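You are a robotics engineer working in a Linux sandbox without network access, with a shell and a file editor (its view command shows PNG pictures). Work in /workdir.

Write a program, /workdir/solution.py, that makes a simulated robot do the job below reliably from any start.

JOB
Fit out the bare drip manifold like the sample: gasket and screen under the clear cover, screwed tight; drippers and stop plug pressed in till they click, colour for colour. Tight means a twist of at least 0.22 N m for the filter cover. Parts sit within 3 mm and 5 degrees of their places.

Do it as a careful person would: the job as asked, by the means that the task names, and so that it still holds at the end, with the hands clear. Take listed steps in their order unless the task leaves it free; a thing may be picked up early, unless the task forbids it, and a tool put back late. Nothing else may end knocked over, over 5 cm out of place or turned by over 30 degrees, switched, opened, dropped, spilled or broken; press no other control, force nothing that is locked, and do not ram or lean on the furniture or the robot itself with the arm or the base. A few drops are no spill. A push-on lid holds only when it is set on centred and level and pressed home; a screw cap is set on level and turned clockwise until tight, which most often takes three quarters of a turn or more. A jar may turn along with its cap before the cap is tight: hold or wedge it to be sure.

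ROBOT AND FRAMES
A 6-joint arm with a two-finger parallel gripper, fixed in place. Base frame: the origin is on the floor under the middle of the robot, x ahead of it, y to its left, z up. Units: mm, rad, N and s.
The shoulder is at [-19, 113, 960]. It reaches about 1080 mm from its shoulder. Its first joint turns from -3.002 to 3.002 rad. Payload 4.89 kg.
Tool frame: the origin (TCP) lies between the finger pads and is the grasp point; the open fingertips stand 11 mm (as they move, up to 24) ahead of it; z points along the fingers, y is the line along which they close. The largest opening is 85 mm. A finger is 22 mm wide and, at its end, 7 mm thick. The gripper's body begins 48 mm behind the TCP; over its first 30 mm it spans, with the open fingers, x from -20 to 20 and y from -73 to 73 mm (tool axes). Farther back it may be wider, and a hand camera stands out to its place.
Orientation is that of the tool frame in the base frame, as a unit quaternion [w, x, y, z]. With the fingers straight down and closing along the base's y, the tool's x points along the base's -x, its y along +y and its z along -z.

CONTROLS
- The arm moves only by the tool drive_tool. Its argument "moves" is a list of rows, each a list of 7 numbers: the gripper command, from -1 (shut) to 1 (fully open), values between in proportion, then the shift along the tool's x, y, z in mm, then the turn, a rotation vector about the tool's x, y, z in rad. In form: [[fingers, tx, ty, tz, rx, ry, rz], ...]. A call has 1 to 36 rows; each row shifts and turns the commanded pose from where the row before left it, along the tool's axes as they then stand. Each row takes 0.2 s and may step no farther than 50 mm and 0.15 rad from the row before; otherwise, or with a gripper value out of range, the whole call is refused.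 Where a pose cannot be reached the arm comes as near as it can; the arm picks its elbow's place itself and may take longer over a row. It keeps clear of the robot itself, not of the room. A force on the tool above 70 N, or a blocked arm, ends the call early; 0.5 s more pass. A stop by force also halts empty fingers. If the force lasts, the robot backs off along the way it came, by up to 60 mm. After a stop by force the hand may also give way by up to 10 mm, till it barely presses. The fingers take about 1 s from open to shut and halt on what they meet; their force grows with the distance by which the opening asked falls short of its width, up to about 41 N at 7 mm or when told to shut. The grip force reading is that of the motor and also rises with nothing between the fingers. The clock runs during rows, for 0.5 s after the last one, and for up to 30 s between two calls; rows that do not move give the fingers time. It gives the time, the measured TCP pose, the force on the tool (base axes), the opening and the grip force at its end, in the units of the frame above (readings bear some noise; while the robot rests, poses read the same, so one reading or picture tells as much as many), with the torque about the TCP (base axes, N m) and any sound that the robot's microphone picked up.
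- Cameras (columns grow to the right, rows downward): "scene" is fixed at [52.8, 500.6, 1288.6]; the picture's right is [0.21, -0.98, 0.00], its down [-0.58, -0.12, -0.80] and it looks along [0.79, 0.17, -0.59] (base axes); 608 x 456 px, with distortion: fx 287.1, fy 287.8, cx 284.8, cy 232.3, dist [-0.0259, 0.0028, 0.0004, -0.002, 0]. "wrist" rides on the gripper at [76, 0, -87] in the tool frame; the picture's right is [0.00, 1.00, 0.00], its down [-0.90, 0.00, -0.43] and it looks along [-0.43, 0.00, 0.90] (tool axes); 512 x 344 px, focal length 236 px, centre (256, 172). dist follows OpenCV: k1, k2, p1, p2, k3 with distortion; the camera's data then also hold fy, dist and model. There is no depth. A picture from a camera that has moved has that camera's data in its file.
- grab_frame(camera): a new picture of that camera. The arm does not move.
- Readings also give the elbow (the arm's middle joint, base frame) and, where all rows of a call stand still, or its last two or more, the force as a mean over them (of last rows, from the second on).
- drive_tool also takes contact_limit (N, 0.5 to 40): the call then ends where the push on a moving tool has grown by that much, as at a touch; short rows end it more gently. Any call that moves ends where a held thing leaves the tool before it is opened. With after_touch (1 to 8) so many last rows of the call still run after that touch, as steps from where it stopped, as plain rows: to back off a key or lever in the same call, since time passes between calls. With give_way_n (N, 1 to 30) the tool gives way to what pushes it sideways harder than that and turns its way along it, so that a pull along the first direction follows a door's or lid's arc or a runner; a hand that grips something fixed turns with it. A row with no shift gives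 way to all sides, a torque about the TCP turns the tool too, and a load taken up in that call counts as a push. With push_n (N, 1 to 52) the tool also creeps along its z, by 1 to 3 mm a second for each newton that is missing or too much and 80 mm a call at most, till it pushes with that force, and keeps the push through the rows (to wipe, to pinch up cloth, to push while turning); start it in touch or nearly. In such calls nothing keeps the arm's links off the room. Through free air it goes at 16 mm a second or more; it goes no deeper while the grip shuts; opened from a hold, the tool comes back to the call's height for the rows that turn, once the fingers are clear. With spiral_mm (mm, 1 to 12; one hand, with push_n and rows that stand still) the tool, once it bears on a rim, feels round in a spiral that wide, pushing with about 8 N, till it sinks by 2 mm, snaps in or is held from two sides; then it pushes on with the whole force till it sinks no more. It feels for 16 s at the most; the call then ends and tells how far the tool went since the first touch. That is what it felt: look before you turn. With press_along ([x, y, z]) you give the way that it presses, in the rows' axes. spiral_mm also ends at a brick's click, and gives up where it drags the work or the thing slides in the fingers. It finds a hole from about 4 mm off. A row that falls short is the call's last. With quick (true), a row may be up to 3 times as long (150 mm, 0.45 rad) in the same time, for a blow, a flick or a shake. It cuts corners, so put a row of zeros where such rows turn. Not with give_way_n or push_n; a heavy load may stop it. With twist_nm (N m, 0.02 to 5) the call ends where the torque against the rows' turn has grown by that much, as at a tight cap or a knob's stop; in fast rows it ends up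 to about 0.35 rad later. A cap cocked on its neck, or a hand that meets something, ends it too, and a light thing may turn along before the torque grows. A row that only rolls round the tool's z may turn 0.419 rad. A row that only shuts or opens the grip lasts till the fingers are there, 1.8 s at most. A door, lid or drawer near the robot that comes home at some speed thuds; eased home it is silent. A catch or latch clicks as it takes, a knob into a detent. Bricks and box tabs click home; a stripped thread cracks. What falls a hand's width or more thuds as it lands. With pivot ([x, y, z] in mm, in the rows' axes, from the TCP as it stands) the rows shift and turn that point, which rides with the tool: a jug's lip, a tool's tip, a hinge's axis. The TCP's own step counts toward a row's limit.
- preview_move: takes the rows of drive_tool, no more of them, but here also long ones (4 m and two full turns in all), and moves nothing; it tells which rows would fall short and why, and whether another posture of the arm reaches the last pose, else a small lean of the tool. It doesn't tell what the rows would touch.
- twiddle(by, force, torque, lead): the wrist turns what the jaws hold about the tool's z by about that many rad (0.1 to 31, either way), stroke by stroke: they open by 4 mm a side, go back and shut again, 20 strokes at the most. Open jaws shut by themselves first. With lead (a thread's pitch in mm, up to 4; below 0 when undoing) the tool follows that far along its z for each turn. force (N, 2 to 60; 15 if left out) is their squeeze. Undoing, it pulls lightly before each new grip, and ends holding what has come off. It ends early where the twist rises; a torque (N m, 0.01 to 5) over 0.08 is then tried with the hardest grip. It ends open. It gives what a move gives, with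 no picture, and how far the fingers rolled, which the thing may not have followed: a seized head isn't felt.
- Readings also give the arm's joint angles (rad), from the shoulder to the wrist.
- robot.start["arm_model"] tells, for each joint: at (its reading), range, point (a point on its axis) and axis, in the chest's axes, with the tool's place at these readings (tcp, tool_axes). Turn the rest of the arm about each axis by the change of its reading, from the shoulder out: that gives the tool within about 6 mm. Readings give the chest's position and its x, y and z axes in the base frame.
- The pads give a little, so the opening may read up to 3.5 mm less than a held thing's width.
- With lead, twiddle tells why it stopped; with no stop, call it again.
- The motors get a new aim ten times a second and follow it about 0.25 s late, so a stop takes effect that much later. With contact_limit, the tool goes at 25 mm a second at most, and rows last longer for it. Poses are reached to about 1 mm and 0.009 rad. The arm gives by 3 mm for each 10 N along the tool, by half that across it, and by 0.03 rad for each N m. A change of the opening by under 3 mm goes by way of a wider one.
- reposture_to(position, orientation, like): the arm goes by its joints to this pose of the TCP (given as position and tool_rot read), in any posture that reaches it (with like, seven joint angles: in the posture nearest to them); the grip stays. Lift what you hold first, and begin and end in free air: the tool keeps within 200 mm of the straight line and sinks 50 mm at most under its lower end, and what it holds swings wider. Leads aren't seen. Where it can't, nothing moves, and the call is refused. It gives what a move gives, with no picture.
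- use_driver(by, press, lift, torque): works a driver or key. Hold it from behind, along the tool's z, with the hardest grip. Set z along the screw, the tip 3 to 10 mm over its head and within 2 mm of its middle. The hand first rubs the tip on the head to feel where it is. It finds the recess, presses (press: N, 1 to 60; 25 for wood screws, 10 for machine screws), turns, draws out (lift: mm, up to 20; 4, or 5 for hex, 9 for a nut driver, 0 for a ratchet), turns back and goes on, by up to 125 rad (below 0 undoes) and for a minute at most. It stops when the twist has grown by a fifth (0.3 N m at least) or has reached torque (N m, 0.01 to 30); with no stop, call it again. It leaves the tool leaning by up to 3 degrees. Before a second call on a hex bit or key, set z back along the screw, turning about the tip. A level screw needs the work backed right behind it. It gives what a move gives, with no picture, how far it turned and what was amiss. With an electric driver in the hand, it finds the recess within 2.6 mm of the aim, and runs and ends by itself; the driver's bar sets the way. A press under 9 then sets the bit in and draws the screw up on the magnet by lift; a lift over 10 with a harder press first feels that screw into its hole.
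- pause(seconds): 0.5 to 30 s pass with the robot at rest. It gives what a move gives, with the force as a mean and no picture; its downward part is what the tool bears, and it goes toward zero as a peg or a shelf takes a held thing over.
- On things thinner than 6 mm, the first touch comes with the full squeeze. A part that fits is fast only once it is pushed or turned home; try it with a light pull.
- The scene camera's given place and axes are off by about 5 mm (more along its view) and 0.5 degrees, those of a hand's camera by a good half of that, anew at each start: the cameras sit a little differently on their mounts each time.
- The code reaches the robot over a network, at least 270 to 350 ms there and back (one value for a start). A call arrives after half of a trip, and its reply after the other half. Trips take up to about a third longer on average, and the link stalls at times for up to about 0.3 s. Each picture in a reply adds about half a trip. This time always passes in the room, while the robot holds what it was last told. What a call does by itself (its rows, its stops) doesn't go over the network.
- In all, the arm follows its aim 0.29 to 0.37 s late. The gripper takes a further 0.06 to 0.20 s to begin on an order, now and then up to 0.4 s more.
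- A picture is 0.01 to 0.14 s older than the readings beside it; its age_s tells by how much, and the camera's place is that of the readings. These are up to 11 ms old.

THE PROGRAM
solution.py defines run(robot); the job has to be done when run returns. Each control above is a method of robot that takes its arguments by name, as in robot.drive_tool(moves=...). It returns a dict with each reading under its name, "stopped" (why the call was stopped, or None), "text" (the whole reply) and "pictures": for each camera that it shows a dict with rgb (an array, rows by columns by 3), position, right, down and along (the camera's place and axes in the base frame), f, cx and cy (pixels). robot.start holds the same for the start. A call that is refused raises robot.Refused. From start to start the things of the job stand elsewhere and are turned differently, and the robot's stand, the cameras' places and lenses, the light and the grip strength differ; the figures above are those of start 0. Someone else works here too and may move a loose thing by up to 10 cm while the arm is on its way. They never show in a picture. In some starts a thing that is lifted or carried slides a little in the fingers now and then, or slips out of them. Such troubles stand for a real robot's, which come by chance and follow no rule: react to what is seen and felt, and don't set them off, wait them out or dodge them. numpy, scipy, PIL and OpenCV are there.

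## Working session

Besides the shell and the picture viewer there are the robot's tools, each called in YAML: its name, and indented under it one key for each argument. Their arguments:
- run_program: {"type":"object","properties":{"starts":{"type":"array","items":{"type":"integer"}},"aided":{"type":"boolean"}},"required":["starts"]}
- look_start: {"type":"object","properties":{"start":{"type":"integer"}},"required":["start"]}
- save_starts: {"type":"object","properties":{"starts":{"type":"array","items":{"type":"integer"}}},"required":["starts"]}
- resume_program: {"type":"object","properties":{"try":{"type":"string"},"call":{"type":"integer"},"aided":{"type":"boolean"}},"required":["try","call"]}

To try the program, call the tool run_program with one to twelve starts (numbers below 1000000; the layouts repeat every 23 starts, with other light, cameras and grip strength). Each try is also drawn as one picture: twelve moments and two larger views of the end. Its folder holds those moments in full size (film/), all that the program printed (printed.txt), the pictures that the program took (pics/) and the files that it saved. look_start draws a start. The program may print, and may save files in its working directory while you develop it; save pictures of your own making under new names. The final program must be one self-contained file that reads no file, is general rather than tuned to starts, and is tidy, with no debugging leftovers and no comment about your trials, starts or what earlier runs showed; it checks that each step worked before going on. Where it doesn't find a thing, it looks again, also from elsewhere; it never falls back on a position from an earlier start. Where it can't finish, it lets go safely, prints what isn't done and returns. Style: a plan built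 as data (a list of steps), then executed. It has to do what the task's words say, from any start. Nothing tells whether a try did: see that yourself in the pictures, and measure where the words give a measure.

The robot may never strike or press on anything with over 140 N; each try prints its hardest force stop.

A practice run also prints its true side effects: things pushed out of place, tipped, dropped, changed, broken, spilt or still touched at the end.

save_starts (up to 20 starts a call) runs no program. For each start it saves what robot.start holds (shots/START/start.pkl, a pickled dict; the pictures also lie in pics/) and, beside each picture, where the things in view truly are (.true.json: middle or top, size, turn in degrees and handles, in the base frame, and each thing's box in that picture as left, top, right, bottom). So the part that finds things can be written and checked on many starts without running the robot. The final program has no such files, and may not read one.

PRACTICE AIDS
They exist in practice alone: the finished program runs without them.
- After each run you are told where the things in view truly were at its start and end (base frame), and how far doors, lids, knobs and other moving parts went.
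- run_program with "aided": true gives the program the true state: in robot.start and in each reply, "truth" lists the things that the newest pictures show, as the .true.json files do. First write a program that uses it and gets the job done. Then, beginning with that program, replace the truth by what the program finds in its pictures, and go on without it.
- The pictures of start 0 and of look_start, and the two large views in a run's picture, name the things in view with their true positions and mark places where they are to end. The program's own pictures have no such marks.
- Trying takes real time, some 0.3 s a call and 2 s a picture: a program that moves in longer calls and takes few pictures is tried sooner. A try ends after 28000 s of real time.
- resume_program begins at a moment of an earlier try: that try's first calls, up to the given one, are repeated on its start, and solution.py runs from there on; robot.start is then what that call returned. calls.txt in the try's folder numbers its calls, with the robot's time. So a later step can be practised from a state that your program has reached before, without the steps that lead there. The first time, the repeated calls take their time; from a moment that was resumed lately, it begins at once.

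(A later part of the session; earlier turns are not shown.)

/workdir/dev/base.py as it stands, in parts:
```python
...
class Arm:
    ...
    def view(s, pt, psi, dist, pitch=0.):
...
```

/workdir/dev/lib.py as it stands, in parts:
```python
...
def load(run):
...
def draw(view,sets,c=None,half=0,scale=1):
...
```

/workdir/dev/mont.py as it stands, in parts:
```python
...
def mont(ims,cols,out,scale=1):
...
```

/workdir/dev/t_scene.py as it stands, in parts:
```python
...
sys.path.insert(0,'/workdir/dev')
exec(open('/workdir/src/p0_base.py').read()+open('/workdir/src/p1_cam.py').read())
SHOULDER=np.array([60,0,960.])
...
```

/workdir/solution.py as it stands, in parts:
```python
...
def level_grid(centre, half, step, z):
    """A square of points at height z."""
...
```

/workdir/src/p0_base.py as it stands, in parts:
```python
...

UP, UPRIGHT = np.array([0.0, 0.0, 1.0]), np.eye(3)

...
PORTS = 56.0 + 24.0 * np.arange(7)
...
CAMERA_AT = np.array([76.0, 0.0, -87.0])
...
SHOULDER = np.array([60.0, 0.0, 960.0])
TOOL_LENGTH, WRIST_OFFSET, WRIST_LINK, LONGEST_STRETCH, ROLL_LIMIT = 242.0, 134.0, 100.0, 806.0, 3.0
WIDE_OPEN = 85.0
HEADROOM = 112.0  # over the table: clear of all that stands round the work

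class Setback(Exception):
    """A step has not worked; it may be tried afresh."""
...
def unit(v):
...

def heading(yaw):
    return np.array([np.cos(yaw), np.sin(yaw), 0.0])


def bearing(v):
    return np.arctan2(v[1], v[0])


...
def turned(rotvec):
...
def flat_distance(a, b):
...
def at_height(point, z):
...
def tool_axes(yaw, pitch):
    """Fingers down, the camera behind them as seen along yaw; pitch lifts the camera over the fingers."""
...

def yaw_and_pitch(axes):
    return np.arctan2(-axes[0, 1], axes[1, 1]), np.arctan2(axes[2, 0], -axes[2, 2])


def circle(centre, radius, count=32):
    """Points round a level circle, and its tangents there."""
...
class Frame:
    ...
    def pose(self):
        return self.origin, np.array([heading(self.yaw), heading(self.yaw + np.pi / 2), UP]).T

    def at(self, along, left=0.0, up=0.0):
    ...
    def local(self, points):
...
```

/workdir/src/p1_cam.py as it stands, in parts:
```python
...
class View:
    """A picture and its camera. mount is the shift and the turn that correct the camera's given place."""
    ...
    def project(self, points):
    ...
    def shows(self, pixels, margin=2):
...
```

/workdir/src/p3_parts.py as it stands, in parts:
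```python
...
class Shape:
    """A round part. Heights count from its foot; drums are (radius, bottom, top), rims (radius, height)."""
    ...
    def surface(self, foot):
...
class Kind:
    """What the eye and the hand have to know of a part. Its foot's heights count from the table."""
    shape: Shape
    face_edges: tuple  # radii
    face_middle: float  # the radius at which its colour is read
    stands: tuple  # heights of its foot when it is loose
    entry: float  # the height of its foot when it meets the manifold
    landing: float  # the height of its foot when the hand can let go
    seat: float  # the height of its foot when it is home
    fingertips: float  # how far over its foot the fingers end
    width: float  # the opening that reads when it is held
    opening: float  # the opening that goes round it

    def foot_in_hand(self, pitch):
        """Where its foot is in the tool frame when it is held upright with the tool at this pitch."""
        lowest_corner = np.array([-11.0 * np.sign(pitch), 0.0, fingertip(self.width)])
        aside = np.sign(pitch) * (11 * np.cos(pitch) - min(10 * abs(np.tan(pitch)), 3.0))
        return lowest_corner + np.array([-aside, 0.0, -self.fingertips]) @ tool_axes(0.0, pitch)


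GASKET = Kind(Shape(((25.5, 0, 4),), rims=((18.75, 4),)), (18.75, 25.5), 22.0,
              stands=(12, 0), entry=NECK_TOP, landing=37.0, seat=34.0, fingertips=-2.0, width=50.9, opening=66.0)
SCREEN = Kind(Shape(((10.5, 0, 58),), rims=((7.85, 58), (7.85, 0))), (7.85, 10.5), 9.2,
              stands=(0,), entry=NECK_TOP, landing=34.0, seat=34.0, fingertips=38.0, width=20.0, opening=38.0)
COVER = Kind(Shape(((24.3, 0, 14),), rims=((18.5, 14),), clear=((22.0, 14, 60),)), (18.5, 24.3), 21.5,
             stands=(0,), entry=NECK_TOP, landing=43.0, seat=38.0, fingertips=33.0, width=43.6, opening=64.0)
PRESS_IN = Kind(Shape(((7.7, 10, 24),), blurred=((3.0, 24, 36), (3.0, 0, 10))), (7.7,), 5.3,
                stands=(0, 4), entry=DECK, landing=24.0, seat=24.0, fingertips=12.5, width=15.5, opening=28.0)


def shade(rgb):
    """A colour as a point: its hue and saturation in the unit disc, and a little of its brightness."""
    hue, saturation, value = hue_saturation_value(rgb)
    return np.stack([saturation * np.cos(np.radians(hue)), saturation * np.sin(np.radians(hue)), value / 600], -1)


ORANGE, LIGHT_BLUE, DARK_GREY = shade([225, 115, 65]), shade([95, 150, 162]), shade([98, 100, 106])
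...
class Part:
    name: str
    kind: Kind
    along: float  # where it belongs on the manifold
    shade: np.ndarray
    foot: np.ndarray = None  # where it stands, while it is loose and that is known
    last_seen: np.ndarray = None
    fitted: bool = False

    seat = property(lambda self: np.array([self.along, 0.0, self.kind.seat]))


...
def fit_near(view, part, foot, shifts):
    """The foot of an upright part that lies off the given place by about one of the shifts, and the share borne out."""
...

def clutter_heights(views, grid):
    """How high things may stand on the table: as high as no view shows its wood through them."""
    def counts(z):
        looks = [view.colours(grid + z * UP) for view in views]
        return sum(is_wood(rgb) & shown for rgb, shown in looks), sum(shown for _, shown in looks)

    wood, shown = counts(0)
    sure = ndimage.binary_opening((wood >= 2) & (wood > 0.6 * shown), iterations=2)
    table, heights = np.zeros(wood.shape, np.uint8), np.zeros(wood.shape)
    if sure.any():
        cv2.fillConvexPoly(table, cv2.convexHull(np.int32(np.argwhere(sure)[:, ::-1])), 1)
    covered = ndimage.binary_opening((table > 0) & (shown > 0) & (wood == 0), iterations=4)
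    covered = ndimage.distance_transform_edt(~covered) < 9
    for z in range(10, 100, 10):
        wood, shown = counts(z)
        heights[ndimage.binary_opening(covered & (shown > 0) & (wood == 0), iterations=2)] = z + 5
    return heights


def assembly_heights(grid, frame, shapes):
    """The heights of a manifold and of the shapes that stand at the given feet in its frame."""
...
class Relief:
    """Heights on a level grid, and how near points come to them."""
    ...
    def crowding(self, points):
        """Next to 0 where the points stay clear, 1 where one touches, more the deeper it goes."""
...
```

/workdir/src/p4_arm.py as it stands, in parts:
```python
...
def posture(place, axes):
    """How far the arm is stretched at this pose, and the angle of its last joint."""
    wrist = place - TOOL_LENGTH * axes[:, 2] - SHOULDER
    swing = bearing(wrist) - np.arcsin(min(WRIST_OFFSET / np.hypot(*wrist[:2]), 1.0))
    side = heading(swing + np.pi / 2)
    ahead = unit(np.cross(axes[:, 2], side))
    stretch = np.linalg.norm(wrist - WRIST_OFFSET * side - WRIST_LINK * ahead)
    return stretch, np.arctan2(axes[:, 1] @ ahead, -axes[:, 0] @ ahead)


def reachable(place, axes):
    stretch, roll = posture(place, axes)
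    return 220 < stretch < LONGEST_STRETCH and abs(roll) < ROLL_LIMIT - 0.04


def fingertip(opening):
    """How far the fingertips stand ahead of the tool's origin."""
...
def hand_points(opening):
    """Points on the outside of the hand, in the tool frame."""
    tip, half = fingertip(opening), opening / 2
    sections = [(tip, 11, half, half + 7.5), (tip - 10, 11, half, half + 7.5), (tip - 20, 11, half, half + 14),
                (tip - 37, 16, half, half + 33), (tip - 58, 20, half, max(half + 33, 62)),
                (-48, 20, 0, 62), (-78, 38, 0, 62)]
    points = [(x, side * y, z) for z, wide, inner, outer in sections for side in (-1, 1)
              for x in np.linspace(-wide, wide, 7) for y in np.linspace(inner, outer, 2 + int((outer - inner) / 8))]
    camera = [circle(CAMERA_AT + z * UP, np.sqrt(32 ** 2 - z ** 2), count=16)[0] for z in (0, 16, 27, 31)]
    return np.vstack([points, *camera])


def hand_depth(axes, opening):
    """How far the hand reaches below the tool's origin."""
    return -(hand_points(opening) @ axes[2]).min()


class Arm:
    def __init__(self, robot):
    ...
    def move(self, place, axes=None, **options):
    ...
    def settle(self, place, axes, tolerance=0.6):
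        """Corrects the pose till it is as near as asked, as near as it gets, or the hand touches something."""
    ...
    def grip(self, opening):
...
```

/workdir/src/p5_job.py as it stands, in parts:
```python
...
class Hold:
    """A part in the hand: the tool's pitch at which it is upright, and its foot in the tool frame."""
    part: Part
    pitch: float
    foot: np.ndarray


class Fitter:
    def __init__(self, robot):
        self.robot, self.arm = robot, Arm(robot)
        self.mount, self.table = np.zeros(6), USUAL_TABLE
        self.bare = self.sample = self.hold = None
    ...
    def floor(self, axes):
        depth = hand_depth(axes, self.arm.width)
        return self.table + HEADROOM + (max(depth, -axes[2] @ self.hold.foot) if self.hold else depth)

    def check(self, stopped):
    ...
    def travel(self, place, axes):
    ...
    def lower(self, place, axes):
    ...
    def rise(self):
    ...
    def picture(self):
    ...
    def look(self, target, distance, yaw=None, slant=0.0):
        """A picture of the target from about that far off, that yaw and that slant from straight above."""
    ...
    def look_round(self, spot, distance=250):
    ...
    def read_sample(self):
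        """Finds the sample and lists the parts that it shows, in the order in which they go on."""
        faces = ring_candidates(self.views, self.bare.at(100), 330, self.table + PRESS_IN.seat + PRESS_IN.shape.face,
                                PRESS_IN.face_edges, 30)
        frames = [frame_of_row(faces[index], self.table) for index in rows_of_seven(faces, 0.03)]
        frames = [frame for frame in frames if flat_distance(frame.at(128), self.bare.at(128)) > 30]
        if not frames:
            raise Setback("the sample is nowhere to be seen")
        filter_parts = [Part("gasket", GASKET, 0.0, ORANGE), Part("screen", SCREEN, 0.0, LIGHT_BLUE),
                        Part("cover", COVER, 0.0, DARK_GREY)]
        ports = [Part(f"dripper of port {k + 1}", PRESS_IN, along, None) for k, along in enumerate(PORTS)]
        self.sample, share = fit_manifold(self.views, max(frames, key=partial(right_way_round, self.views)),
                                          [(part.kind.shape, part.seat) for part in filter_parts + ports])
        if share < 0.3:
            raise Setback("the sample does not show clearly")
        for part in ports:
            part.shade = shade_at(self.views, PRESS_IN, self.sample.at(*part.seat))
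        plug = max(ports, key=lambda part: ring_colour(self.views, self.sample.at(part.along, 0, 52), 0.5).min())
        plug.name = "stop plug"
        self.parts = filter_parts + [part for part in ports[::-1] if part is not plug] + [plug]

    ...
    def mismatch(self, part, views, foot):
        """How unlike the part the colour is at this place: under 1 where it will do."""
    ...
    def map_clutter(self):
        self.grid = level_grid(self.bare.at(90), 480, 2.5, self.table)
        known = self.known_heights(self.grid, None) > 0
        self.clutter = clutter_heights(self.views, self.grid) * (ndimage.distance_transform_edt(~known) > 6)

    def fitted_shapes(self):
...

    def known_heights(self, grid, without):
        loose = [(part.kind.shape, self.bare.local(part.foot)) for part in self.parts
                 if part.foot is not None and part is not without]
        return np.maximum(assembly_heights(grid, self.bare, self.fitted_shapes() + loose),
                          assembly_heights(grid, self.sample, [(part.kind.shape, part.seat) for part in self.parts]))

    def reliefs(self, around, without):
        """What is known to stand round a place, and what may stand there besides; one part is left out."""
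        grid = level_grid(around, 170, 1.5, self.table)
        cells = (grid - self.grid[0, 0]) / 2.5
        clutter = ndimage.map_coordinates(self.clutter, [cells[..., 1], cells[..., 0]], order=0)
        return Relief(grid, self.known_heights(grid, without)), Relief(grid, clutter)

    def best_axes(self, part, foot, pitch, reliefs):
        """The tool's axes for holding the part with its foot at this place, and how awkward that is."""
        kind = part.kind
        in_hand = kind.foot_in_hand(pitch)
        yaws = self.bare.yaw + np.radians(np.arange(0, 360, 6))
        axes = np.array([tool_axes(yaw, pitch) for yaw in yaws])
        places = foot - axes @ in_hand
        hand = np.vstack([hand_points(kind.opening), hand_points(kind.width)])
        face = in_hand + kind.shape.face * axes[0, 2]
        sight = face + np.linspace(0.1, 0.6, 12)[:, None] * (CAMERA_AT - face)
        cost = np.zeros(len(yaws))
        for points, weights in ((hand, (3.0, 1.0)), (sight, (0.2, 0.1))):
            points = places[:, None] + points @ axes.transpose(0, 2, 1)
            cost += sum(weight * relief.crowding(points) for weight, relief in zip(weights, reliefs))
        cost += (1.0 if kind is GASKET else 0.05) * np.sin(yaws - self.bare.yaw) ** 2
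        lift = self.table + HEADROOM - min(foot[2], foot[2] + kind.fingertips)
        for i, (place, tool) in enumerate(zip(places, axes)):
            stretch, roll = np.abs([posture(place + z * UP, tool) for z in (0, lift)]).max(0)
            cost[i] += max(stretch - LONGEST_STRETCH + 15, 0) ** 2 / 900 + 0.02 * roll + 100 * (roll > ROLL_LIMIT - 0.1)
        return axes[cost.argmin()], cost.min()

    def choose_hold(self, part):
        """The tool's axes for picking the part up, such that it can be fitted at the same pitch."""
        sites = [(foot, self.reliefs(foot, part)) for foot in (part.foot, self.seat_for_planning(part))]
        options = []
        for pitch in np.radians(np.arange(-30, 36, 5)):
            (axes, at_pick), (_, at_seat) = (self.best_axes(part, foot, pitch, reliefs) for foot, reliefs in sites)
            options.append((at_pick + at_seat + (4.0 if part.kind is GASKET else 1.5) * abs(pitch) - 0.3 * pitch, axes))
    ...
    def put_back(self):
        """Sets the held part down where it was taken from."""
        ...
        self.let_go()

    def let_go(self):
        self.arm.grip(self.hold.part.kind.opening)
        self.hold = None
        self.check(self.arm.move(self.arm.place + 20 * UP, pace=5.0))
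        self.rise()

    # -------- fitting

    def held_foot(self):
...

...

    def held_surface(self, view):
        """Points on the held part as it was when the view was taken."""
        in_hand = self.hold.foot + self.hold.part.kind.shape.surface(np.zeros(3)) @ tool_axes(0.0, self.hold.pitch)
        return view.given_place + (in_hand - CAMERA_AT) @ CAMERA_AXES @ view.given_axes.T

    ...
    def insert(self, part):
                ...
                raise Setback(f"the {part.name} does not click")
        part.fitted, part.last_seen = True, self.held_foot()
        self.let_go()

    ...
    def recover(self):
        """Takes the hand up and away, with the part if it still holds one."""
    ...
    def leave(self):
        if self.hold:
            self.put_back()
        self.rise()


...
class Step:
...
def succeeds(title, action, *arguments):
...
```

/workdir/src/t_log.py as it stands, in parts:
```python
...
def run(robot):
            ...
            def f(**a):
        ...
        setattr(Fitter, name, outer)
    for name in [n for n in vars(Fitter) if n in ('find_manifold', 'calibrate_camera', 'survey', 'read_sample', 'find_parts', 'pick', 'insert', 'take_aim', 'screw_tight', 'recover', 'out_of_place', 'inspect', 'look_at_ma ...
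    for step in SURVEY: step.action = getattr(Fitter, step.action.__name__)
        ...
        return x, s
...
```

View /workdir/v/a.png

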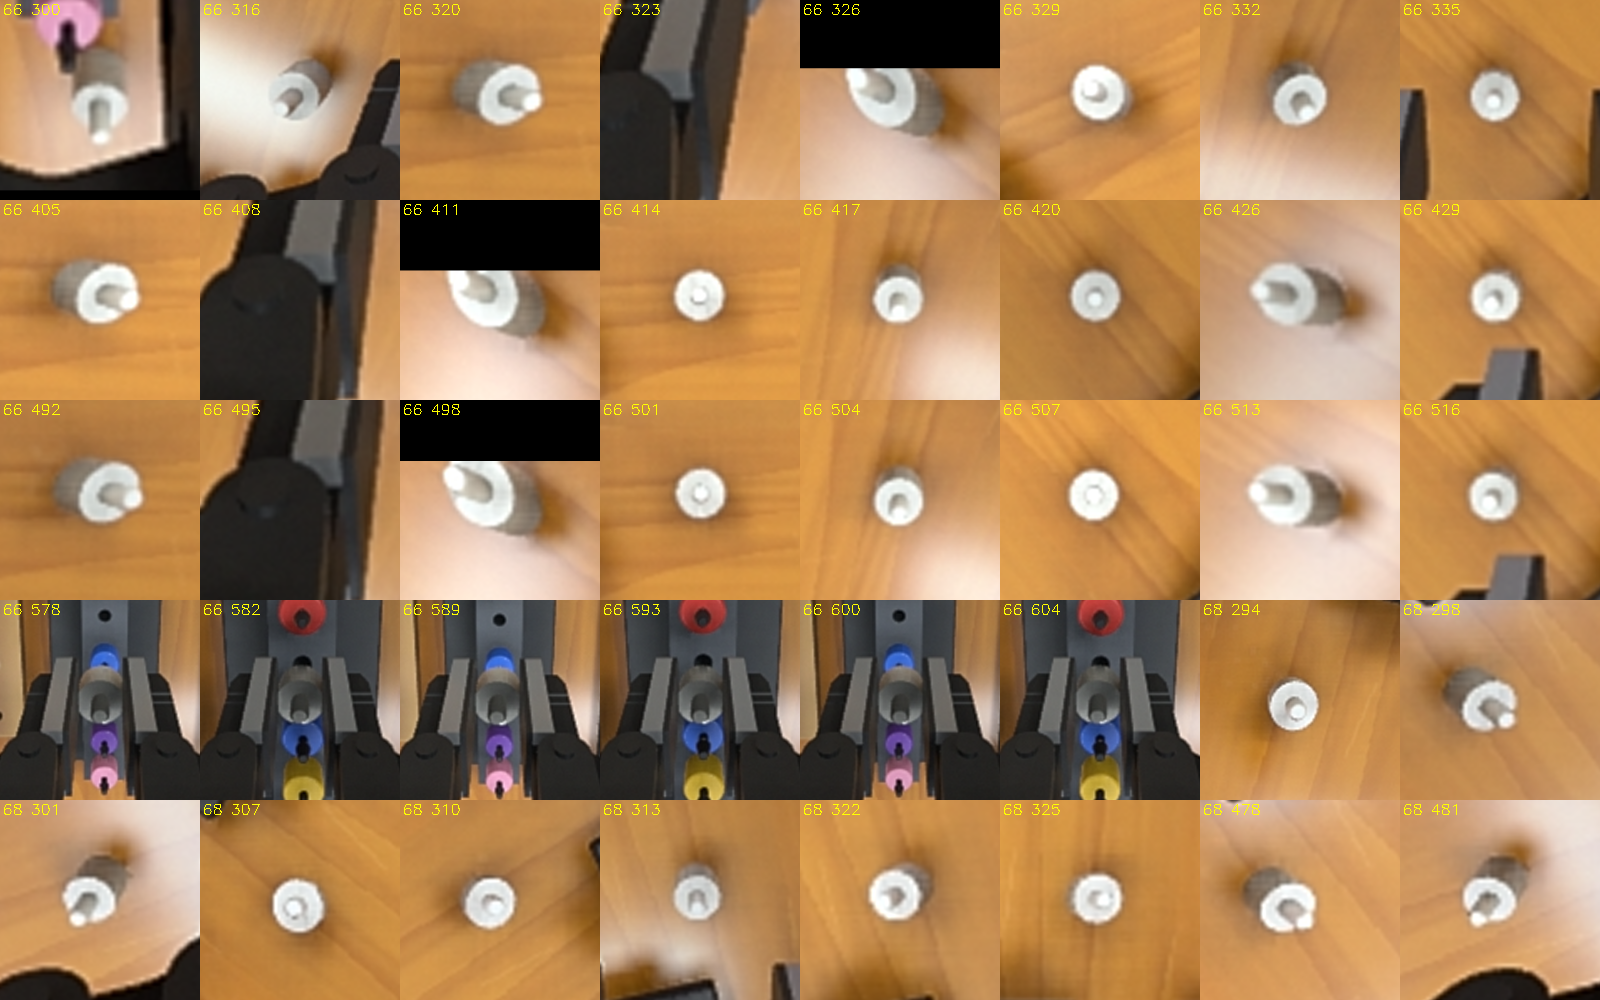

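```bash
cd /workdir; cat > dev/t17.py <<'E'
exec(open('/workdir/dev/lib.py').read())
np.set_printoptions(suppress=True,precision=1)
ims=[]
for run in ('021_start67','021_start71'):
    L=pickle.load(open('/workdir/runs/%s/log.pkl'%run,'rb'))
    for name,cnt,half in (('filter screen',4,42),('dripper',4,25),('filter cover',4,45)):
        C=[]
        for e in L:
            if e[0]=='call' and e[1]=='grab_frame':
                v=View(e[3]['pictures']['wrist'],None,e[3].get('gripper_width',85))
                for t in e[3].get('truth') or []:
                    if t['name']==name and t['centre'][2]<771 and t['centre'][2]!=762:
                        p=np.array(t['centre'],float); d=np.linalg.norm(v.place-p)
                        if v.shows(v.project(p+np.array([[0,0,-20],[0,0,20]])),25).all(): C.append((flat_distance(p,v.place)/d/d,v,p,d))
        for s,v,p,d in sorted(C,key=lambda c:-c[0])[:cnt]: ims.append(cv2.resize(draw(v,[],p,236*half/d*1.2,4),(250,250)))
mont(ims,6,'/workdir/v/a.png')
E
python dev/t17.py | cut -c1-260
```

```text
(no output)
```

View /workdir/v/a.png

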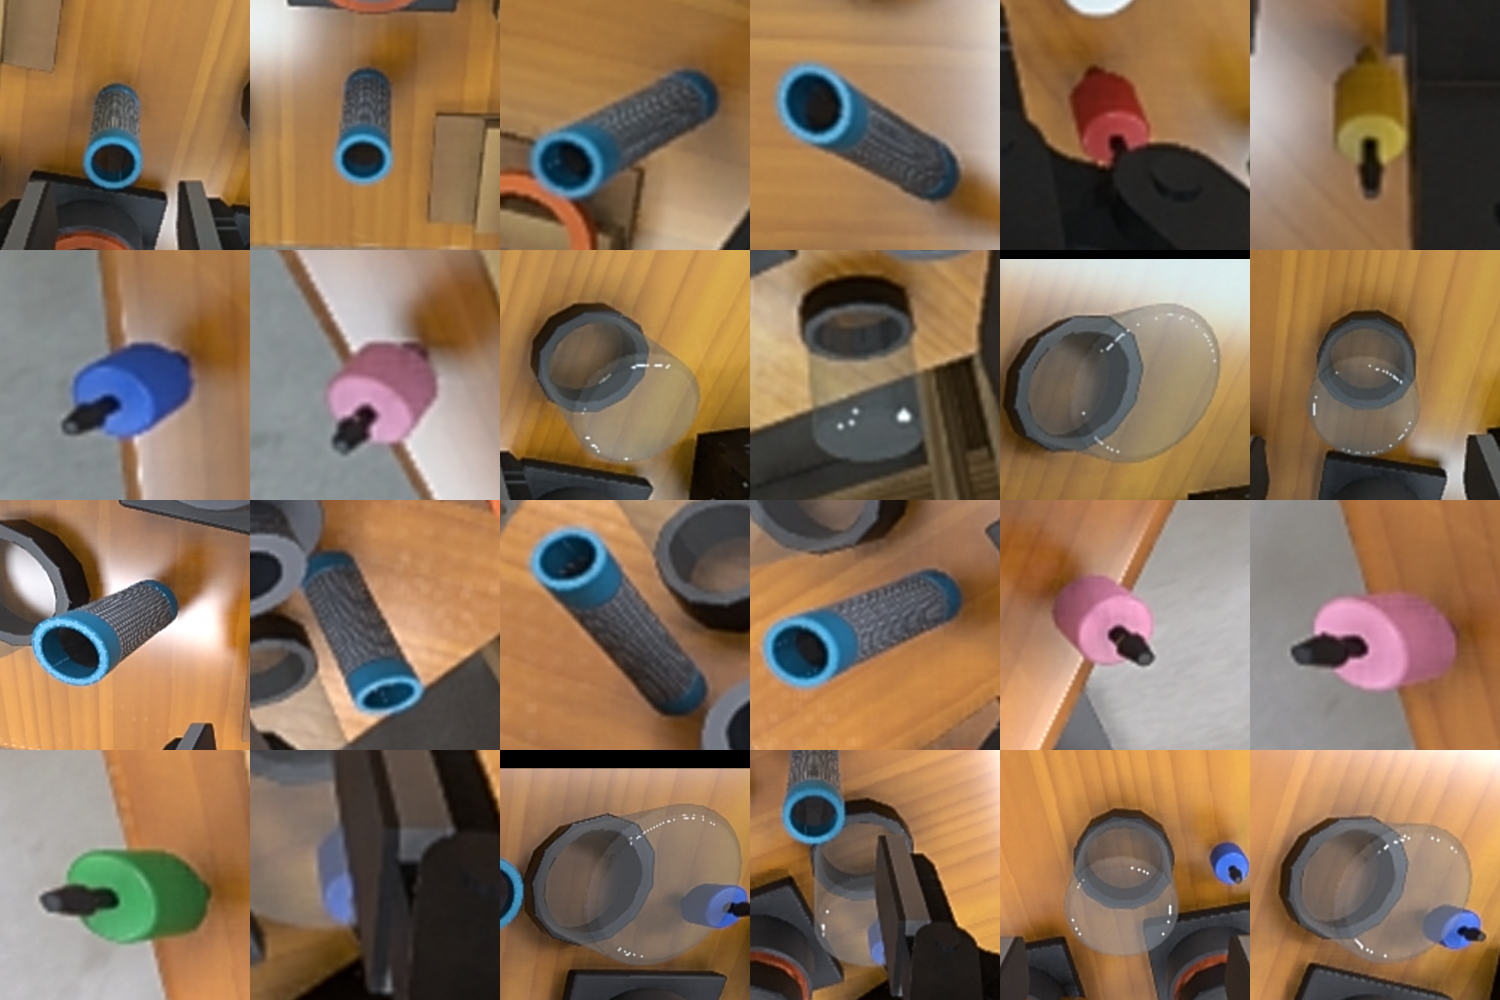

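```bash
cd /workdir; rm -rf src_old; cp -r src src_old; python - <<'E'
import re
def sub(f,a,b,n=1):
    s=open(f).read(); assert s.count(a)>=1,(f,a); assert n!=1 or s.count(a)==1,(f,a,s.count(a)); open(f,'w').write(s.replace(a,b))
p0,p3,p4,p5=['src/'+n for n in ('p0_base.py','p3_parts.py','p4_arm.py','p5_job.py')]
sub(p0,'''def heading(yaw):
    return np.array([np.cos(yaw), np.sin(yaw), 0.0])


def bearing(v):
    return np.arctan2(v[1], v[0])
''','''def dot(a, b):
    return (a * b).sum(-1)


def heading(yaw):
    return np.stack([np.cos(yaw), np.sin(yaw), np.zeros_like(yaw)], -1)


def bearing(v):
    return np.arctan2(v[..., 1], v[..., 0])
''')
sub(p0,'''def yaw_and_pitch(axes):''','''def tipped(yaw, tilt):
    """The axes of a part that is tipped by tilt, its foot toward yaw."""
    return turned(-tilt * heading(yaw + QUARTER))


def yaw_and_pitch(axes):''')
sub(p0,'UP, UPRIGHT = np.array([0.0, 0.0, 1.0]), np.eye(3)','UP, UPRIGHT, QUARTER = np.array([0.0, 0.0, 1.0]), np.eye(3), np.pi / 2')
sub(p0,'heading(self.yaw + np.pi / 2)','heading(self.yaw + QUARTER)')
sub(p0,'HEADROOM = 112.0','LOWEST_PITCH = np.radians(-30)  # keeps the camera off the table\nHEADROOM = 112.0')
sub(p4,'''    """How far the arm is stretched at this pose, and the angle of its last joint."""
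    wrist = place - TOOL_LENGTH * axes[:, 2] - SHOULDER
    swing = bearing(wrist) - np.arcsin(min(WRIST_OFFSET / np.hypot(*wrist[:2]), 1.0))
    side = heading(swing + np.pi / 2)
    ahead = unit(np.cross(axes[:, 2], side))
    stretch = np.linalg.norm(wrist - WRIST_OFFSET * side - WRIST_LINK * ahead)
    return stretch, np.arctan2(axes[:, 1] @ ahead, -axes[:, 0] @ ahead)


def reachable(place, axes):
    stretch, roll = posture(place, axes)
    return 220 < stretch < LONGEST_STRETCH and abs(roll) < ROLL_LIMIT - 0.04
''','''    """How far the arm is stretched at this pose, the angle of its last joint and the height of its forearm's end."""
    x, y, z = np.moveaxis(axes, -1, 0)
    wrist = place - TOOL_LENGTH * z
    swing = bearing(wrist - SHOULDER) - np.arcsin(np.minimum(WRIST_OFFSET / flat_distance(wrist, SHOULDER), 1.0))
    side = heading(swing + QUARTER)
    ahead = unit(np.cross(z, side))
    forearm = wrist - WRIST_OFFSET * side - WRIST_LINK * ahead
    return np.linalg.norm(forearm - SHOULDER, axis=-1), np.arctan2(dot(y, ahead), -dot(x, ahead)), forearm[..., 2]


def reachable(place, axes):
    stretch, roll, _ = posture(place, axes)
    return 220 < stretch < LONGEST_STRETCH and abs(roll) < ROLL_LIMIT - 0.04


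def strain(places, axes, table):
    """Next to 0 where the arm takes these poses and rises from them with ease, 1 or more where it may not."""
    lift = table + HEADROOM + 24 - places[..., 2:]
    stretch, roll, forearm = np.abs(posture(np.stack([places, places + lift * UP]), axes))
    return (np.maximum(stretch - LONGEST_STRETCH + 15, 0) ** 2 / 900 + 0.02 * roll + 100 * (roll > ROLL_LIMIT - 0.1)
            + np.maximum(table + HEADROOM + 45 - forearm, 0) / 20).max(0)
''')
sub(p4,'''    return np.vstack([points, *camera])
''','''    wrist = [circle(z * UP, 45 if z > -170 else 65, count=12)[0] for z in range(-100, -290, -22)]
    return np.vstack([points, *camera, *wrist])
''')
sub(p3,'''    fingertips: float  # how far over its foot the fingers end
''','''    fingertips: float  # how far over its foot the fingers end
    waist: float  # how far from its foot it is gripped when it has toppled
''')
sub(p3,'''        return lowest_corner + np.array([-aside, 0.0, -self.fingertips]) @ tool_axes(0.0, pitch)
''','''        return lowest_corner + np.array([-aside, 0.0, -self.fingertips]) @ tool_axes(0.0, pitch)

    def toppled_foot_in_hand(self, pitch, tilt, foot_height):
        """The same for a part that has toppled by tilt, with its foot that high over the table."""
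        overlap = min(foot_height + self.waist * np.cos(tilt) - 1.5, 12.0)
        waist = (fingertip(self.width) - (overlap - 11 * abs(np.sin(pitch))) / np.cos(pitch)) * UP
        return waist - self.waist * tool_axes(0.0, pitch + tilt)[2]
''')
sub(p3,'fingertips=-2.0,','fingertips=-2.0, waist=2.0,')
sub(p3,'fingertips=38.0,','fingertips=38.0, waist=36.0,')
sub(p3,'fingertips=33.0,','fingertips=33.0, waist=36.0,')
sub(p3,'fingertips=12.5,','fingertips=12.5, waist=17.0,')
sub(p3,'''    last_seen: np.ndarray = None
    fitted: bool = False

    seat = property(lambda self: np.array([self.along, 0.0, self.kind.seat]))
''','''    yaw: float = 0.0
    tilt: float = 0.0  # a quarter turn when it lies, half a turn when it stands on its head
    last_seen: np.ndarray = None
    fitted: bool = False

    axes = property(lambda self: tipped(self.yaw, self.tilt))
    seat = property(lambda self: np.array([self.along, 0.0, self.kind.seat]))
    points = property(lambda self: self.foot + self.whole.surface(np.zeros(3)) @ self.axes.T)

    def rest_height(self, tilt):
        """How high its foot is over the table when it rests on it at this tilt."""
        return -(self.whole.surface(np.zeros(3)) @ tipped(0.0, tilt)[2]).min()
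''')
sub(p3,'''    shade: np.ndarray
    foot''','''    shade: np.ndarray
    whole: Shape  # as it shows when it has toppled
    foot''')
sub(p3,'''

def shade(rgb):''','''
WHOLE_SCREEN = Shape(((10.5, 48, 58), (10.2, 5, 48), (10.5, 0, 5)), rims=SCREEN.shape.rims)
WHOLE_COVER = Shape(((24.3, 0, 14), (22.0, 14, 60)), rims=((18.5, 0),))
WHOLE_PLUG = Shape(((7.7, 10, 24), (2.9, 0, 10)))
WHOLE_DRIPPER = Shape((*WHOLE_PLUG.drums, (2.4, 24, 36)))


def shade(rgb):''')
sub(p3,'''def clutter_heights(views, grid):
    """How high things may stand on the table: as high as no view shows its wood through them."""''','''def clutter_heights(views, grid):
    """Where the table is, and how high things may stand on it: as high as no view shows its wood through them."""''')
sub(p3,'''    covered = ndimage.binary_opening((table > 0) & (shown > 0) & (wood == 0), iterations=4)
''','''    table = (table > 0) & (shown > 0)
    covered = ndimage.binary_opening(table & (wood == 0), iterations=4)
''')
sub(p3,'''iterations=2)] = z + 5
    return heights''','''iterations=2)] = z + 5
    return table, heights''')
sub(p5,'''        filter_parts = [Part("gasket", GASKET, 0.0, ORANGE), Part("screen", SCREEN, 0.0, LIGHT_BLUE),
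                        Part("cover", COVER, 0.0, DARK_GREY)]
        ports = [Part(f"dripper of port {k + 1}", PRESS_IN, along, None) for k, along in enumerate(PORTS)]''','''        filter_parts = [Part("gasket", GASKET, 0.0, ORANGE, GASKET.shape),
                        Part("screen", SCREEN, 0.0, LIGHT_BLUE, WHOLE_SCREEN),
                        Part("cover", COVER, 0.0, DARK_GREY, WHOLE_COVER)]
        ports = [Part(f"dripper of port {k + 1}", PRESS_IN, along, None, WHOLE_DRIPPER) for k, along in enumerate(PORTS)]''')
sub(p5,'plug.name = "stop plug"','plug.name, plug.whole = "stop plug", WHOLE_PLUG')
sub(p5,'''    """A part in the hand: the tool's pitch at which it is upright, and its foot in the tool frame."""
    part: Part
    pitch: float
    foot: np.ndarray
''','''    """A part in the hand: the tool's pitch at which it is upright, and its foot in the tool frame."""
    part: Part
    pitch: float
    foot: np.ndarray
    set_down_at: float = None  # the tilt at which it goes back on the table; None if it is to be fitted
    misses: int = 0

    def points(self):
        return self.foot + self.part.whole.surface(np.zeros(3)) @ tool_axes(0.0, self.pitch)
''')
sub(p5,'''        depth = hand_depth(axes, self.arm.width)
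        return self.table + HEADROOM + (max(depth, -axes[2] @ self.hold.foot) if self.hold else depth)
''','''        """The lowest height of the tool's origin at which the hand and its load pass over everything."""
        points = np.vstack([hand_points(self.arm.width), *([self.hold.points()] if self.hold else [])])
        return self.table + HEADROOM - (points @ axes[2]).min()
''')
sub(p4,'''def hand_depth(axes, opening):
    """How far the hand reaches below the tool's origin."""
    return -(hand_points(opening) @ axes[2]).min()


''','')
sub(p5,'''        self.clutter = clutter_heights(self.views, self.grid) * (ndimage.distance_transform_edt(~known) > 6)
''','''        self.tabletop, heights = clutter_heights(self.views, self.grid)
        self.clutter = heights * (ndimage.distance_transform_edt(~known) > 6)
''')
s=open(p5).read()
a=s.index('    def known_heights'); b=s.index('    # -------- fitting')
new='''    def known_heights(self, grid, without):
        loose = [(part.kind.shape, self.bare.local(part.foot)) for part in self.parts
                 if part.foot is not None and not part.tilt and part is not without]
        return np.maximum(assembly_heights(grid, self.bare, self.fitted_shapes() + loose),
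                          assembly_heights(grid, self.sample, [(part.kind.shape, part.seat) for part in self.parts]))

    def reliefs(self, around, without):
        """What is known to stand round a place, and what may stand there besides; one part is left out."""
        grid = level_grid(around, 190, 1.5, self.table)
        cells = (grid - self.grid[0, 0]) / 2.5
        clutter = ndimage.map_coordinates(self.clutter, [cells[..., 1], cells[..., 0]], order=0)
        return Relief(grid, self.known_heights(grid, without)), Relief(grid, clutter)

    def awkwardness(self, kind, places, axes, reliefs):
        """Next to 0 for poses at which the arm is at ease and the hand has room round such a part; 1 is too much."""
        hand = np.vstack([hand_points(kind.opening), hand_points(kind.width)])
        points = places[..., None, :] + hand @ np.swapaxes(axes, -1, -2)
        return strain(places, axes, self.table) + 3 * reliefs[0].crowding(points) + reliefs[1].crowding(points)

    def best_axes(self, part, foot, pitch, reliefs):
        """The tool's axes for holding the part upright with its foot at this place, and how awkward that is."""
        kind = part.kind
        in_hand = kind.foot_in_hand(pitch)
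        yaws = self.bare.yaw + np.radians(np.arange(0, 360, 6))
        axes = np.array([tool_axes(yaw, pitch) for yaw in yaws])
        places = foot - axes @ in_hand
        face = in_hand + kind.shape.face * axes[0, 2]
        sight = face + np.linspace(0.1, 0.6, 12)[:, None] * (CAMERA_AT - face)
        sight = places[:, None] + sight @ np.swapaxes(axes, -1, -2)
        cost = self.awkwardness(kind, places, axes, reliefs)
        cost += 0.2 * reliefs[0].crowding(sight) + 0.1 * reliefs[1].crowding(sight)
        cost += (1.0 if kind is GASKET else 0.05) * np.sin(yaws - self.bare.yaw) ** 2
        return axes[cost.argmin()], cost.min()

    def hold_for_fitting(self, part):
        """The tool's axes and the hold for picking up a standing part such that it can be fitted at the same pitch."""
        sites = [(foot, self.reliefs(foot, part)) for foot in (part.foot, self.seat_for_planning(part))]
        options = []
        for pitch in LOWEST_PITCH + np.radians(np.arange(0, 66, 5)):
            (axes, at_pick), (_, at_seat) = (self.best_axes(part, foot, pitch, reliefs) for foot, reliefs in sites)
            cost = at_pick + at_seat + (4.0 if part.kind is GASKET else 1.5) * abs(pitch) - 0.3 * pitch
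            options.append((cost, axes, Hold(part, pitch, part.kind.foot_in_hand(pitch))))
        return min(options, key=lambda option: option[0])[1:]

    def hold_for_turning(self, part):
        """The same for a toppled part: to give it a quarter turn or, for want of room, to take it where there is more."""
        reliefs, options = self.reliefs(part.foot, part), []
        sides = [(part.yaw, QUARTER), (part.yaw + np.pi, -QUARTER)]
        for yaw, tilt in sides if part.tilt == QUARTER else [(yaw, np.pi) for yaw in np.radians(np.arange(0, 360, 10))]:
            for pitch in LOWEST_PITCH + np.radians(np.arange(0, 61, 10)):
                axes, turns = tool_axes(yaw, pitch), tilt > 0 and pitch == LOWEST_PITCH
                in_hand = part.kind.toppled_foot_in_hand(pitch, tilt, part.foot[2] - self.table)
                cost = self.awkwardness(part.kind, part.foot - axes @ in_hand, axes, reliefs)
                options.append((cost + (0 if turns else 0.4 + abs(pitch)), axes,
                                Hold(part, pitch + tilt, in_hand, tilt - turns * QUARTER)))
        return min(options, key=lambda option: option[0])[1:]

    def free_pose(self):
        """A pose at which the held part rests on a clear spot of the table, with room for the next hold on it too."""
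        hold, part = self.hold, self.hold.part
        tilt, heights = hold.set_down_at, (self.known_heights(self.grid, part), self.clutter)
        room = 2.5 * np.minimum(ndimage.distance_transform_edt(self.tabletop),
                                ndimage.distance_transform_edt(np.maximum(*heights) == 0))[::8, ::8]
        roomy = room > min(55, 0.8 * room.max())
        feet = self.grid[::8, ::8][roomy] + part.rest_height(tilt) * UP
        reliefs, options = [Relief(self.grid, layer) for layer in heights], []
        for yaw in np.radians(np.arange(0, 360, 15)):
            axes = tool_axes(yaw, hold.pitch - tilt)
            places = feet - axes @ hold.foot
            cost = self.awkwardness(part.kind, places, axes, reliefs) + strain(places, tool_axes(yaw, 0.0), self.table)
            cost += 10 / room[roomy] + flat_distance(feet, self.bare.at(90)) / 2000
            if tilt:
                next_axes = tool_axes(yaw + np.pi * (tilt < 0), LOWEST_PITCH)
                in_hand = part.kind.toppled_foot_in_hand(LOWEST_PITCH, abs(tilt), part.rest_height(tilt))
                cost += self.awkwardness(part.kind, feet - next_axes @ in_hand, next_axes, reliefs)
            options.append((cost.min(), places[cost.argmin()], axes))
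        return min(options, key=lambda option: option[0])[1:]

    def seat_for_planning(self, part):
        return self.bare.at(part.along, 0, part.kind.landing + (3 if part.kind is GASKET else 0))

    # -------- picking up and setting down

    def pick(self, part):
        arm, kind = self.arm, part.kind
        axes, hold = self.hold_for_turning(part) if part.tilt else self.hold_for_fitting(part)
        lowest = (part.foot + (hand_points(kind.width) - hold.foot) @ axes.T)[:, 2].min()
        off_the_table = max(self.table + 4 - lowest, 0)
        just_clear = part.points[:, 2].max() + 3 - lowest
        grasp = lambda over: part.foot - axes @ hold.foot + over * UP
        arm.opening = kind.opening
        self.travel(grasp(0), axes)
        self.lower(grasp(just_clear + 20), axes)
        self.confirm(part, self.picture())
        arm.settle(grasp(just_clear), axes)
        arm.move(grasp(off_the_table), axes, pace=2.5, contact_limit=5)
        if arm.place[2] > grasp(off_the_table + 4)[2]:
            raise Setback(f"the fingers met something beside the {part.name}")
        if off_the_table:
            arm.grip(kind.width + 6)
            arm.move(grasp(-1.0), axes, pace=1.0, contact_limit=3)
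        arm.grip(0)
        foot, part.foot = part.foot, None
        if not -3 < arm.width - kind.width < (6 if part.tilt else 3):
            raise Setback(f"the fingers did not close on the {part.name}")
        hold.foot = (foot - arm.place) @ arm.axes * [1, 0, 1]
        self.hold = hold
        self.check(arm.move(arm.place + 16 * UP, axes, pace=4.0))
        self.rise()

    def confirm(self, part, view):
        """Measures the part's place from near by."""
        if part.tilt: return
        foot, share = fit_near(view, part, part.foot, level_grid((0, 0), 6, 0.5, 0.0).reshape(-1, 3))
        if share < 0.5 or self.mismatch(part, [view], foot) > 1.3:
            part.foot = None
            raise Setback(f"the {part.name} is not where it was")
        part.foot = part.last_seen = foot

    def set_down(self):
        arm = self.arm
        place, axes = self.free_pose()
        self.travel(place, tool_axes(yaw_and_pitch(axes)[0], 0.0))
        self.travel(place, axes)
        self.lower(place + 20 * UP, axes)
        arm.settle(place + 10 * UP, axes)
        arm.move(place - 5 * UP, axes, pace=0.8, contact_limit=2)
        self.let_go()

    def let_go(self):
        part = self.hold.part
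        part.last_seen = self.held_foot()
        self.arm.grip(part.kind.opening)
        self.hold = None
        self.check(self.arm.move(self.arm.place + 20 * UP, pace=5.0))
        self.rise()

'''
open(p5,'w').write(s[:a]+new+s[b:])
sub(p5,'''        in_hand = self.hold.foot + self.hold.part.kind.shape.surface(np.zeros(3)) @ tool_axes(0.0, self.hold.pitch)
        return view.given_place + (in_hand - CAMERA_AT)''','''        return view.given_place + (self.hold.points() - CAMERA_AT)''')
sub(p5,'part.fitted, part.last_seen = True, self.held_foot()','part.fitted = True')
sub(p5,'''            self.put_back()
''','''            self.hold.set_down_at = self.hold.set_down_at or 0.0
            self.set_down()
''')
E
sed -i "s/'put_back', 'stand_up'/'set_down', 'search', 'examine'/" src/t_log.py
cat > src/t_topple.py <<'E'


def topple(f, part, times):
    """dev: lays a standing part down, and turns it further onto its head"""
    for k in range(times):
        old_fit, old_turn = Fitter.hold_for_fitting, Fitter.hold_for_turning
        if k == 0:
            axes, _ = f.best_axes(part, part.foot, LOWEST_PITCH, f.reliefs(part.foot, part))
            hold = Hold(part, LOWEST_PITCH, part.kind.foot_in_hand(LOWEST_PITCH), -QUARTER)
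            if part.kind is not PRESS_IN: hold.foot = hold.foot - 0 * UP
            Fitter.hold_for_fitting = lambda s, p: (axes, hold)
        try: f.pick(part)
        finally: Fitter.hold_for_fitting = old_fit
        f.set_down()
        yaw = yaw_and_pitch(f.arm.axes)[0]
        part.yaw, part.tilt, part.foot = yaw + np.pi, QUARTER, at_height(part.last_seen, f.table + part.rest_height(QUARTER))
        print('  laid', part.name, part.foot, np.degrees(part.yaw))
        shots(f, part)


def shots(f, part):
    mid = part.foot + part.kind.waist * part.axes[:, 2]
    for turn in (-1.9, 0.0, 1.9): f.look(mid, 200, bearing(mid) + turn, 0.5)
    f.look_round(mid + [40, -30, 0], 290)


def trial(f, part):
    topple(f, part, 1)
    for k in range(3):
        if part.tilt:
            f.pick(part); tilt = f.hold.set_down_at; f.picture(); f.set_down()
            yaw = yaw_and_pitch(f.arm.axes)[0]
            part.yaw, part.tilt, part.foot = yaw + np.pi * (tilt < 0), abs(tilt), at_height(part.last_seen, f.table + part.rest_height(tilt))
            print('  set', part.name, part.foot, np.degrees([part.yaw, part.tilt]))
            shots(f, part)


def assembly(parts):
    order = [parts[-1], parts[1], parts[2], parts[4], parts[5], parts[7]]
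    return [Step('trial ' + p.name, lambda f, p: succeeds('trial', trial, f, p) or f.recover(), (p,), attempts=1) for p in order]
E
cat src/p?_*.py src/t_topple.py src/t_log.py > solution.py; python -m pyflakes solution.py; python - <<'E'
exec(open('/workdir/dev/lib.py').read())
np.set_printoptions(suppress=True,precision=2)
for p in (0,-30,35,60):
    A=tool_axes(0,np.radians(p)); h=hand_points(28)@A[2]; print(p,h.min(),hand_points(28)[h.argmin()])
print(tipped(0,QUARTER)[:,2], tipped(0,np.pi)[:,2])
P=Part('p',PRESS_IN,0,None,WHOLE_PLUG); print([P.rest_height(t) for t in (0,QUARTER,-QUARTER,np.pi)])
print(PRESS_IN.toppled_foot_in_hand(LOWEST_PITCH,QUARTER,7.7),PRESS_IN.toppled_foot_in_hand(LOWEST_PITCH,np.pi,24))
E
```

```text
0 -23.485714285714284 [-11.   -14.    23.49]
-30 -25.839225197451672 [ 11.   -14.    23.49]
35 -25.547711668591543 [-11.   -14.    23.49]
60 -21.26913658448597 [-11.   -14.    23.49]
[-1.  0.  0.] [-0.  0. -1.]
[np.float64(-0.0), np.float64(7.6999999999999975), np.float64(7.6999999999999975), np.float64(24.0)]
[-14.72   0.    31.69] [-8.5   0.    9.28]
python3.13: No module named pyflakes
```

run_program:
  starts: [63,67,73]
  aided: true

```text
start 63: the program ran to its end; ended at 1142 s after 486 calls; force stops 0; side effects: none; picture: runs/022_start63/film.png
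truly, at the start (base frame, mm): bare drip manifold middle [386.0, -585.0, 764.0], turned -86.0 degrees; gasket middle [303.0, -379.0, 754.0], turned -174.0 degrees; filter screen middle [389.0, -428.0, 769.0], turned -121.0 degrees; filter cover middle [561.0, -346.0, 770.0], turned -154.0 degrees; dripper middle [303.0, -580.0, 762.0], turned 180.0 degrees; dripper middle [283.0, -763.0, 758.0], turned 42.0 degrees; stop plug middle [328.0, -823.0, 752.0], turned 16.0 degrees; dripper middle [303.0, -472.0, 762.0], turned 180.0 degrees; dripper middle [261.0, -518.0, 758.0], turned 88.0 degrees; dripper middle [303.0, -616.0, 762.0], turned 180.0 degrees; dripper middle [303.0, -508.0, 762.0], turned 180.0 degrees; sample drip manifold middle [495.0, -580.0, 789.0], turned -90.0 degrees; gasket rest middle [303.0, -379.0, 746.0], turned -84.0 degrees; dripper holder middle [303.0, -580.0, 747.0], turned -90.0 degrees; mouldy soil block middle [570.0, -440.0, 761.0], turned -160.0 degrees; vermiculite cup middle [700.0, -530.0, 783.0], turned 180.0 degrees
truly, at the end (base frame, mm): bare drip manifold middle [386.0, -585.0, 764.0], turned -86.0 degrees; gasket middle [303.0, -379.0, 754.0], turned -174.0 degrees; filter screen middle [385.0, -805.0, 769.0], turned -52.0 degrees; filter cover middle [644.0, -563.0, 770.0], turned 0.0 degrees; dripper middle [303.0, -580.0, 762.0], turned -180.0 degrees; dripper middle [304.0, -726.0, 758.0], turned 164.0 degrees; stop plug middle [516.0, -628.0, 764.0], turned -176.0 degrees; dripper middle [303.0, -472.0, 762.0], turned -180.0 degrees; dripper middle [485.0, -385.0, 758.0], turned 92.0 degrees; dripper middle [405.0, -385.0, 758.0], turned 105.0 degrees; dripper middle [303.0, -508.0, 762.0], turned -180.0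 degrees; dripper holder middle [304.0, -580.0, 747.0], turned -90.0 degrees; sample drip manifold middle [495.0, -580.0, 789.0], turned -90.0 degrees; mouldy soil block middle [570.0, -440.0, 761.0], turned -160.0 degrees; gasket rest middle [303.0, -379.0, 746.0], turned -84.0 degrees
setback: trial: the arm was stopped in row 12: the force on the tool changed by as much as was asked; the commanded pose now lies on the row's line, as far along as the tool got
the manifold is fitted out
t 1142.0 pics 100 cpu 107

start 67: the program ran to its end; ended at 881 s after 384 calls; force stops 0; side effects: none; picture: runs/022_start67/film.png
truly, at the start (base frame, mm): bare drip manifold middle [280.0, 691.0, 764.0], turned 0.0 degrees; gasket middle [75.0, 627.0, 754.0], turned -90.0 degrees; filter screen middle [115.0, 689.0, 769.0], turned -75.0 degrees; filter cover middle [97.0, 770.0, 770.0], turned -123.0 degrees; dripper middle [511.0, 733.0, 758.0], turned -26.0 degrees; dripper middle [470.0, 704.0, 758.0], turned -90.0 degrees; stop plug middle [431.0, 719.0, 752.0], turned -8.0 degrees; dripper middle [135.0, 564.0, 758.0], turned -134.0 degrees; dripper middle [494.0, 633.0, 758.0], turned -129.0 degrees; dripper middle [313.0, 613.0, 762.0], turned -92.0 degrees; dripper middle [274.0, 566.0, 758.0], turned -100.0 degrees; dripper holder middle [277.0, 614.0, 747.0], turned -2.0 degrees; gasket rest middle [75.0, 627.0, 746.0], turned 0.0 degrees; sample drip manifold middle [280.0, 795.0, 789.0], turned 0.0 degrees
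truly, at the end (base frame, mm): bare drip manifold middle [280.0, 691.0, 764.0], turned 0.0 degrees; filter screen middle [621.0, 669.0, 769.0], turned 22.0 degrees; filter cover middle [102.0, 709.0, 770.0], turned -165.0 degrees; dripper middle [511.0, 733.0, 758.0], turned -26.0 degrees; dripper middle [507.0, 598.0, 748.0], turned -169.0 degrees; stop plug middle [562.0, 727.0, 752.0], turned 55.0 degrees; dripper middle [135.0, 564.0, 758.0], turned -134.0 degrees; dripper middle [426.0, 660.0, 748.0], turned -119.0 degrees; dripper middle [274.0, 566.0, 758.0], turned -100.0 degrees; dripper holder middle [277.0, 614.0, 747.0], turned -2.0 degrees; sample drip manifold middle [280.0, 795.0, 789.0], turned 0.0 degrees; seed dish middle [390.0, 1020.0, 753.0], turned -90.0 degrees
setback: trial: the stop plug has left the hand
setback: trial: the dripper of port 5 has left the hand
setback: trial: the dripper of port 2 has left the hand
the manifold is fitted out
t 881.1 pics 79 cpu 93

start 73: the program ran to its end; ended at 1150 s after 501 calls; force stops 0; side effects: none; picture: runs/022_start73/film.png
truly, at the start (base frame, mm): bare drip manifold middle [609.0, 570.0, 764.0], turned -48.0 degrees; gasket middle [452.0, 687.0, 754.0], turned -142.0 degrees; filter screen middle [492.0, 746.0, 769.0], turned -164.0 degrees; filter cover middle [547.0, 789.0, 770.0], turned -20.0 degrees; dripper middle [734.0, 388.0, 758.0], turned 133.0 degrees; dripper middle [477.0, 588.0, 762.0], turned -135.0 degrees; dripper middle [486.0, 518.0, 758.0], turned 114.0 degrees; dripper middle [669.0, 394.0, 758.0], turned -156.0 degrees; dripper middle [424.0, 601.0, 758.0], turned -7.0 degrees
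truly, at the end (base frame, mm): bare drip manifold middle [639.0, 530.0, 764.0], turned -49.0 degrees; gasket middle [452.0, 687.0, 754.0], turned -142.0 degrees; filter screen middle [849.0, 268.0, 769.0], turned -98.0 degrees; filter cover middle [528.0, 747.0, 770.0], turned -33.0 degrees; dripper middle [767.0, 454.0, 758.0], turned 76.0 degrees; dripper middle [722.0, 375.0, 748.0], turned 46.0 degrees; stop plug middle [789.0, 306.0, 752.0], turned 20.0 degrees; dripper middle [477.0, 588.0, 762.0], turned -135.0 degrees; dripper middle [928.0, 306.0, 758.0], turned -131.0 degrees; dripper middle [908.0, 226.0, 758.0], turned -27.0 degrees; dripper holder middle [553.0, 511.0, 747.0], turned -45.0 degrees; sample drip manifold middle [689.0, 647.0, 789.0], turned -45.0 degrees
the manifold is fitted out
t 1150.2 pics 105 cpu 99
```

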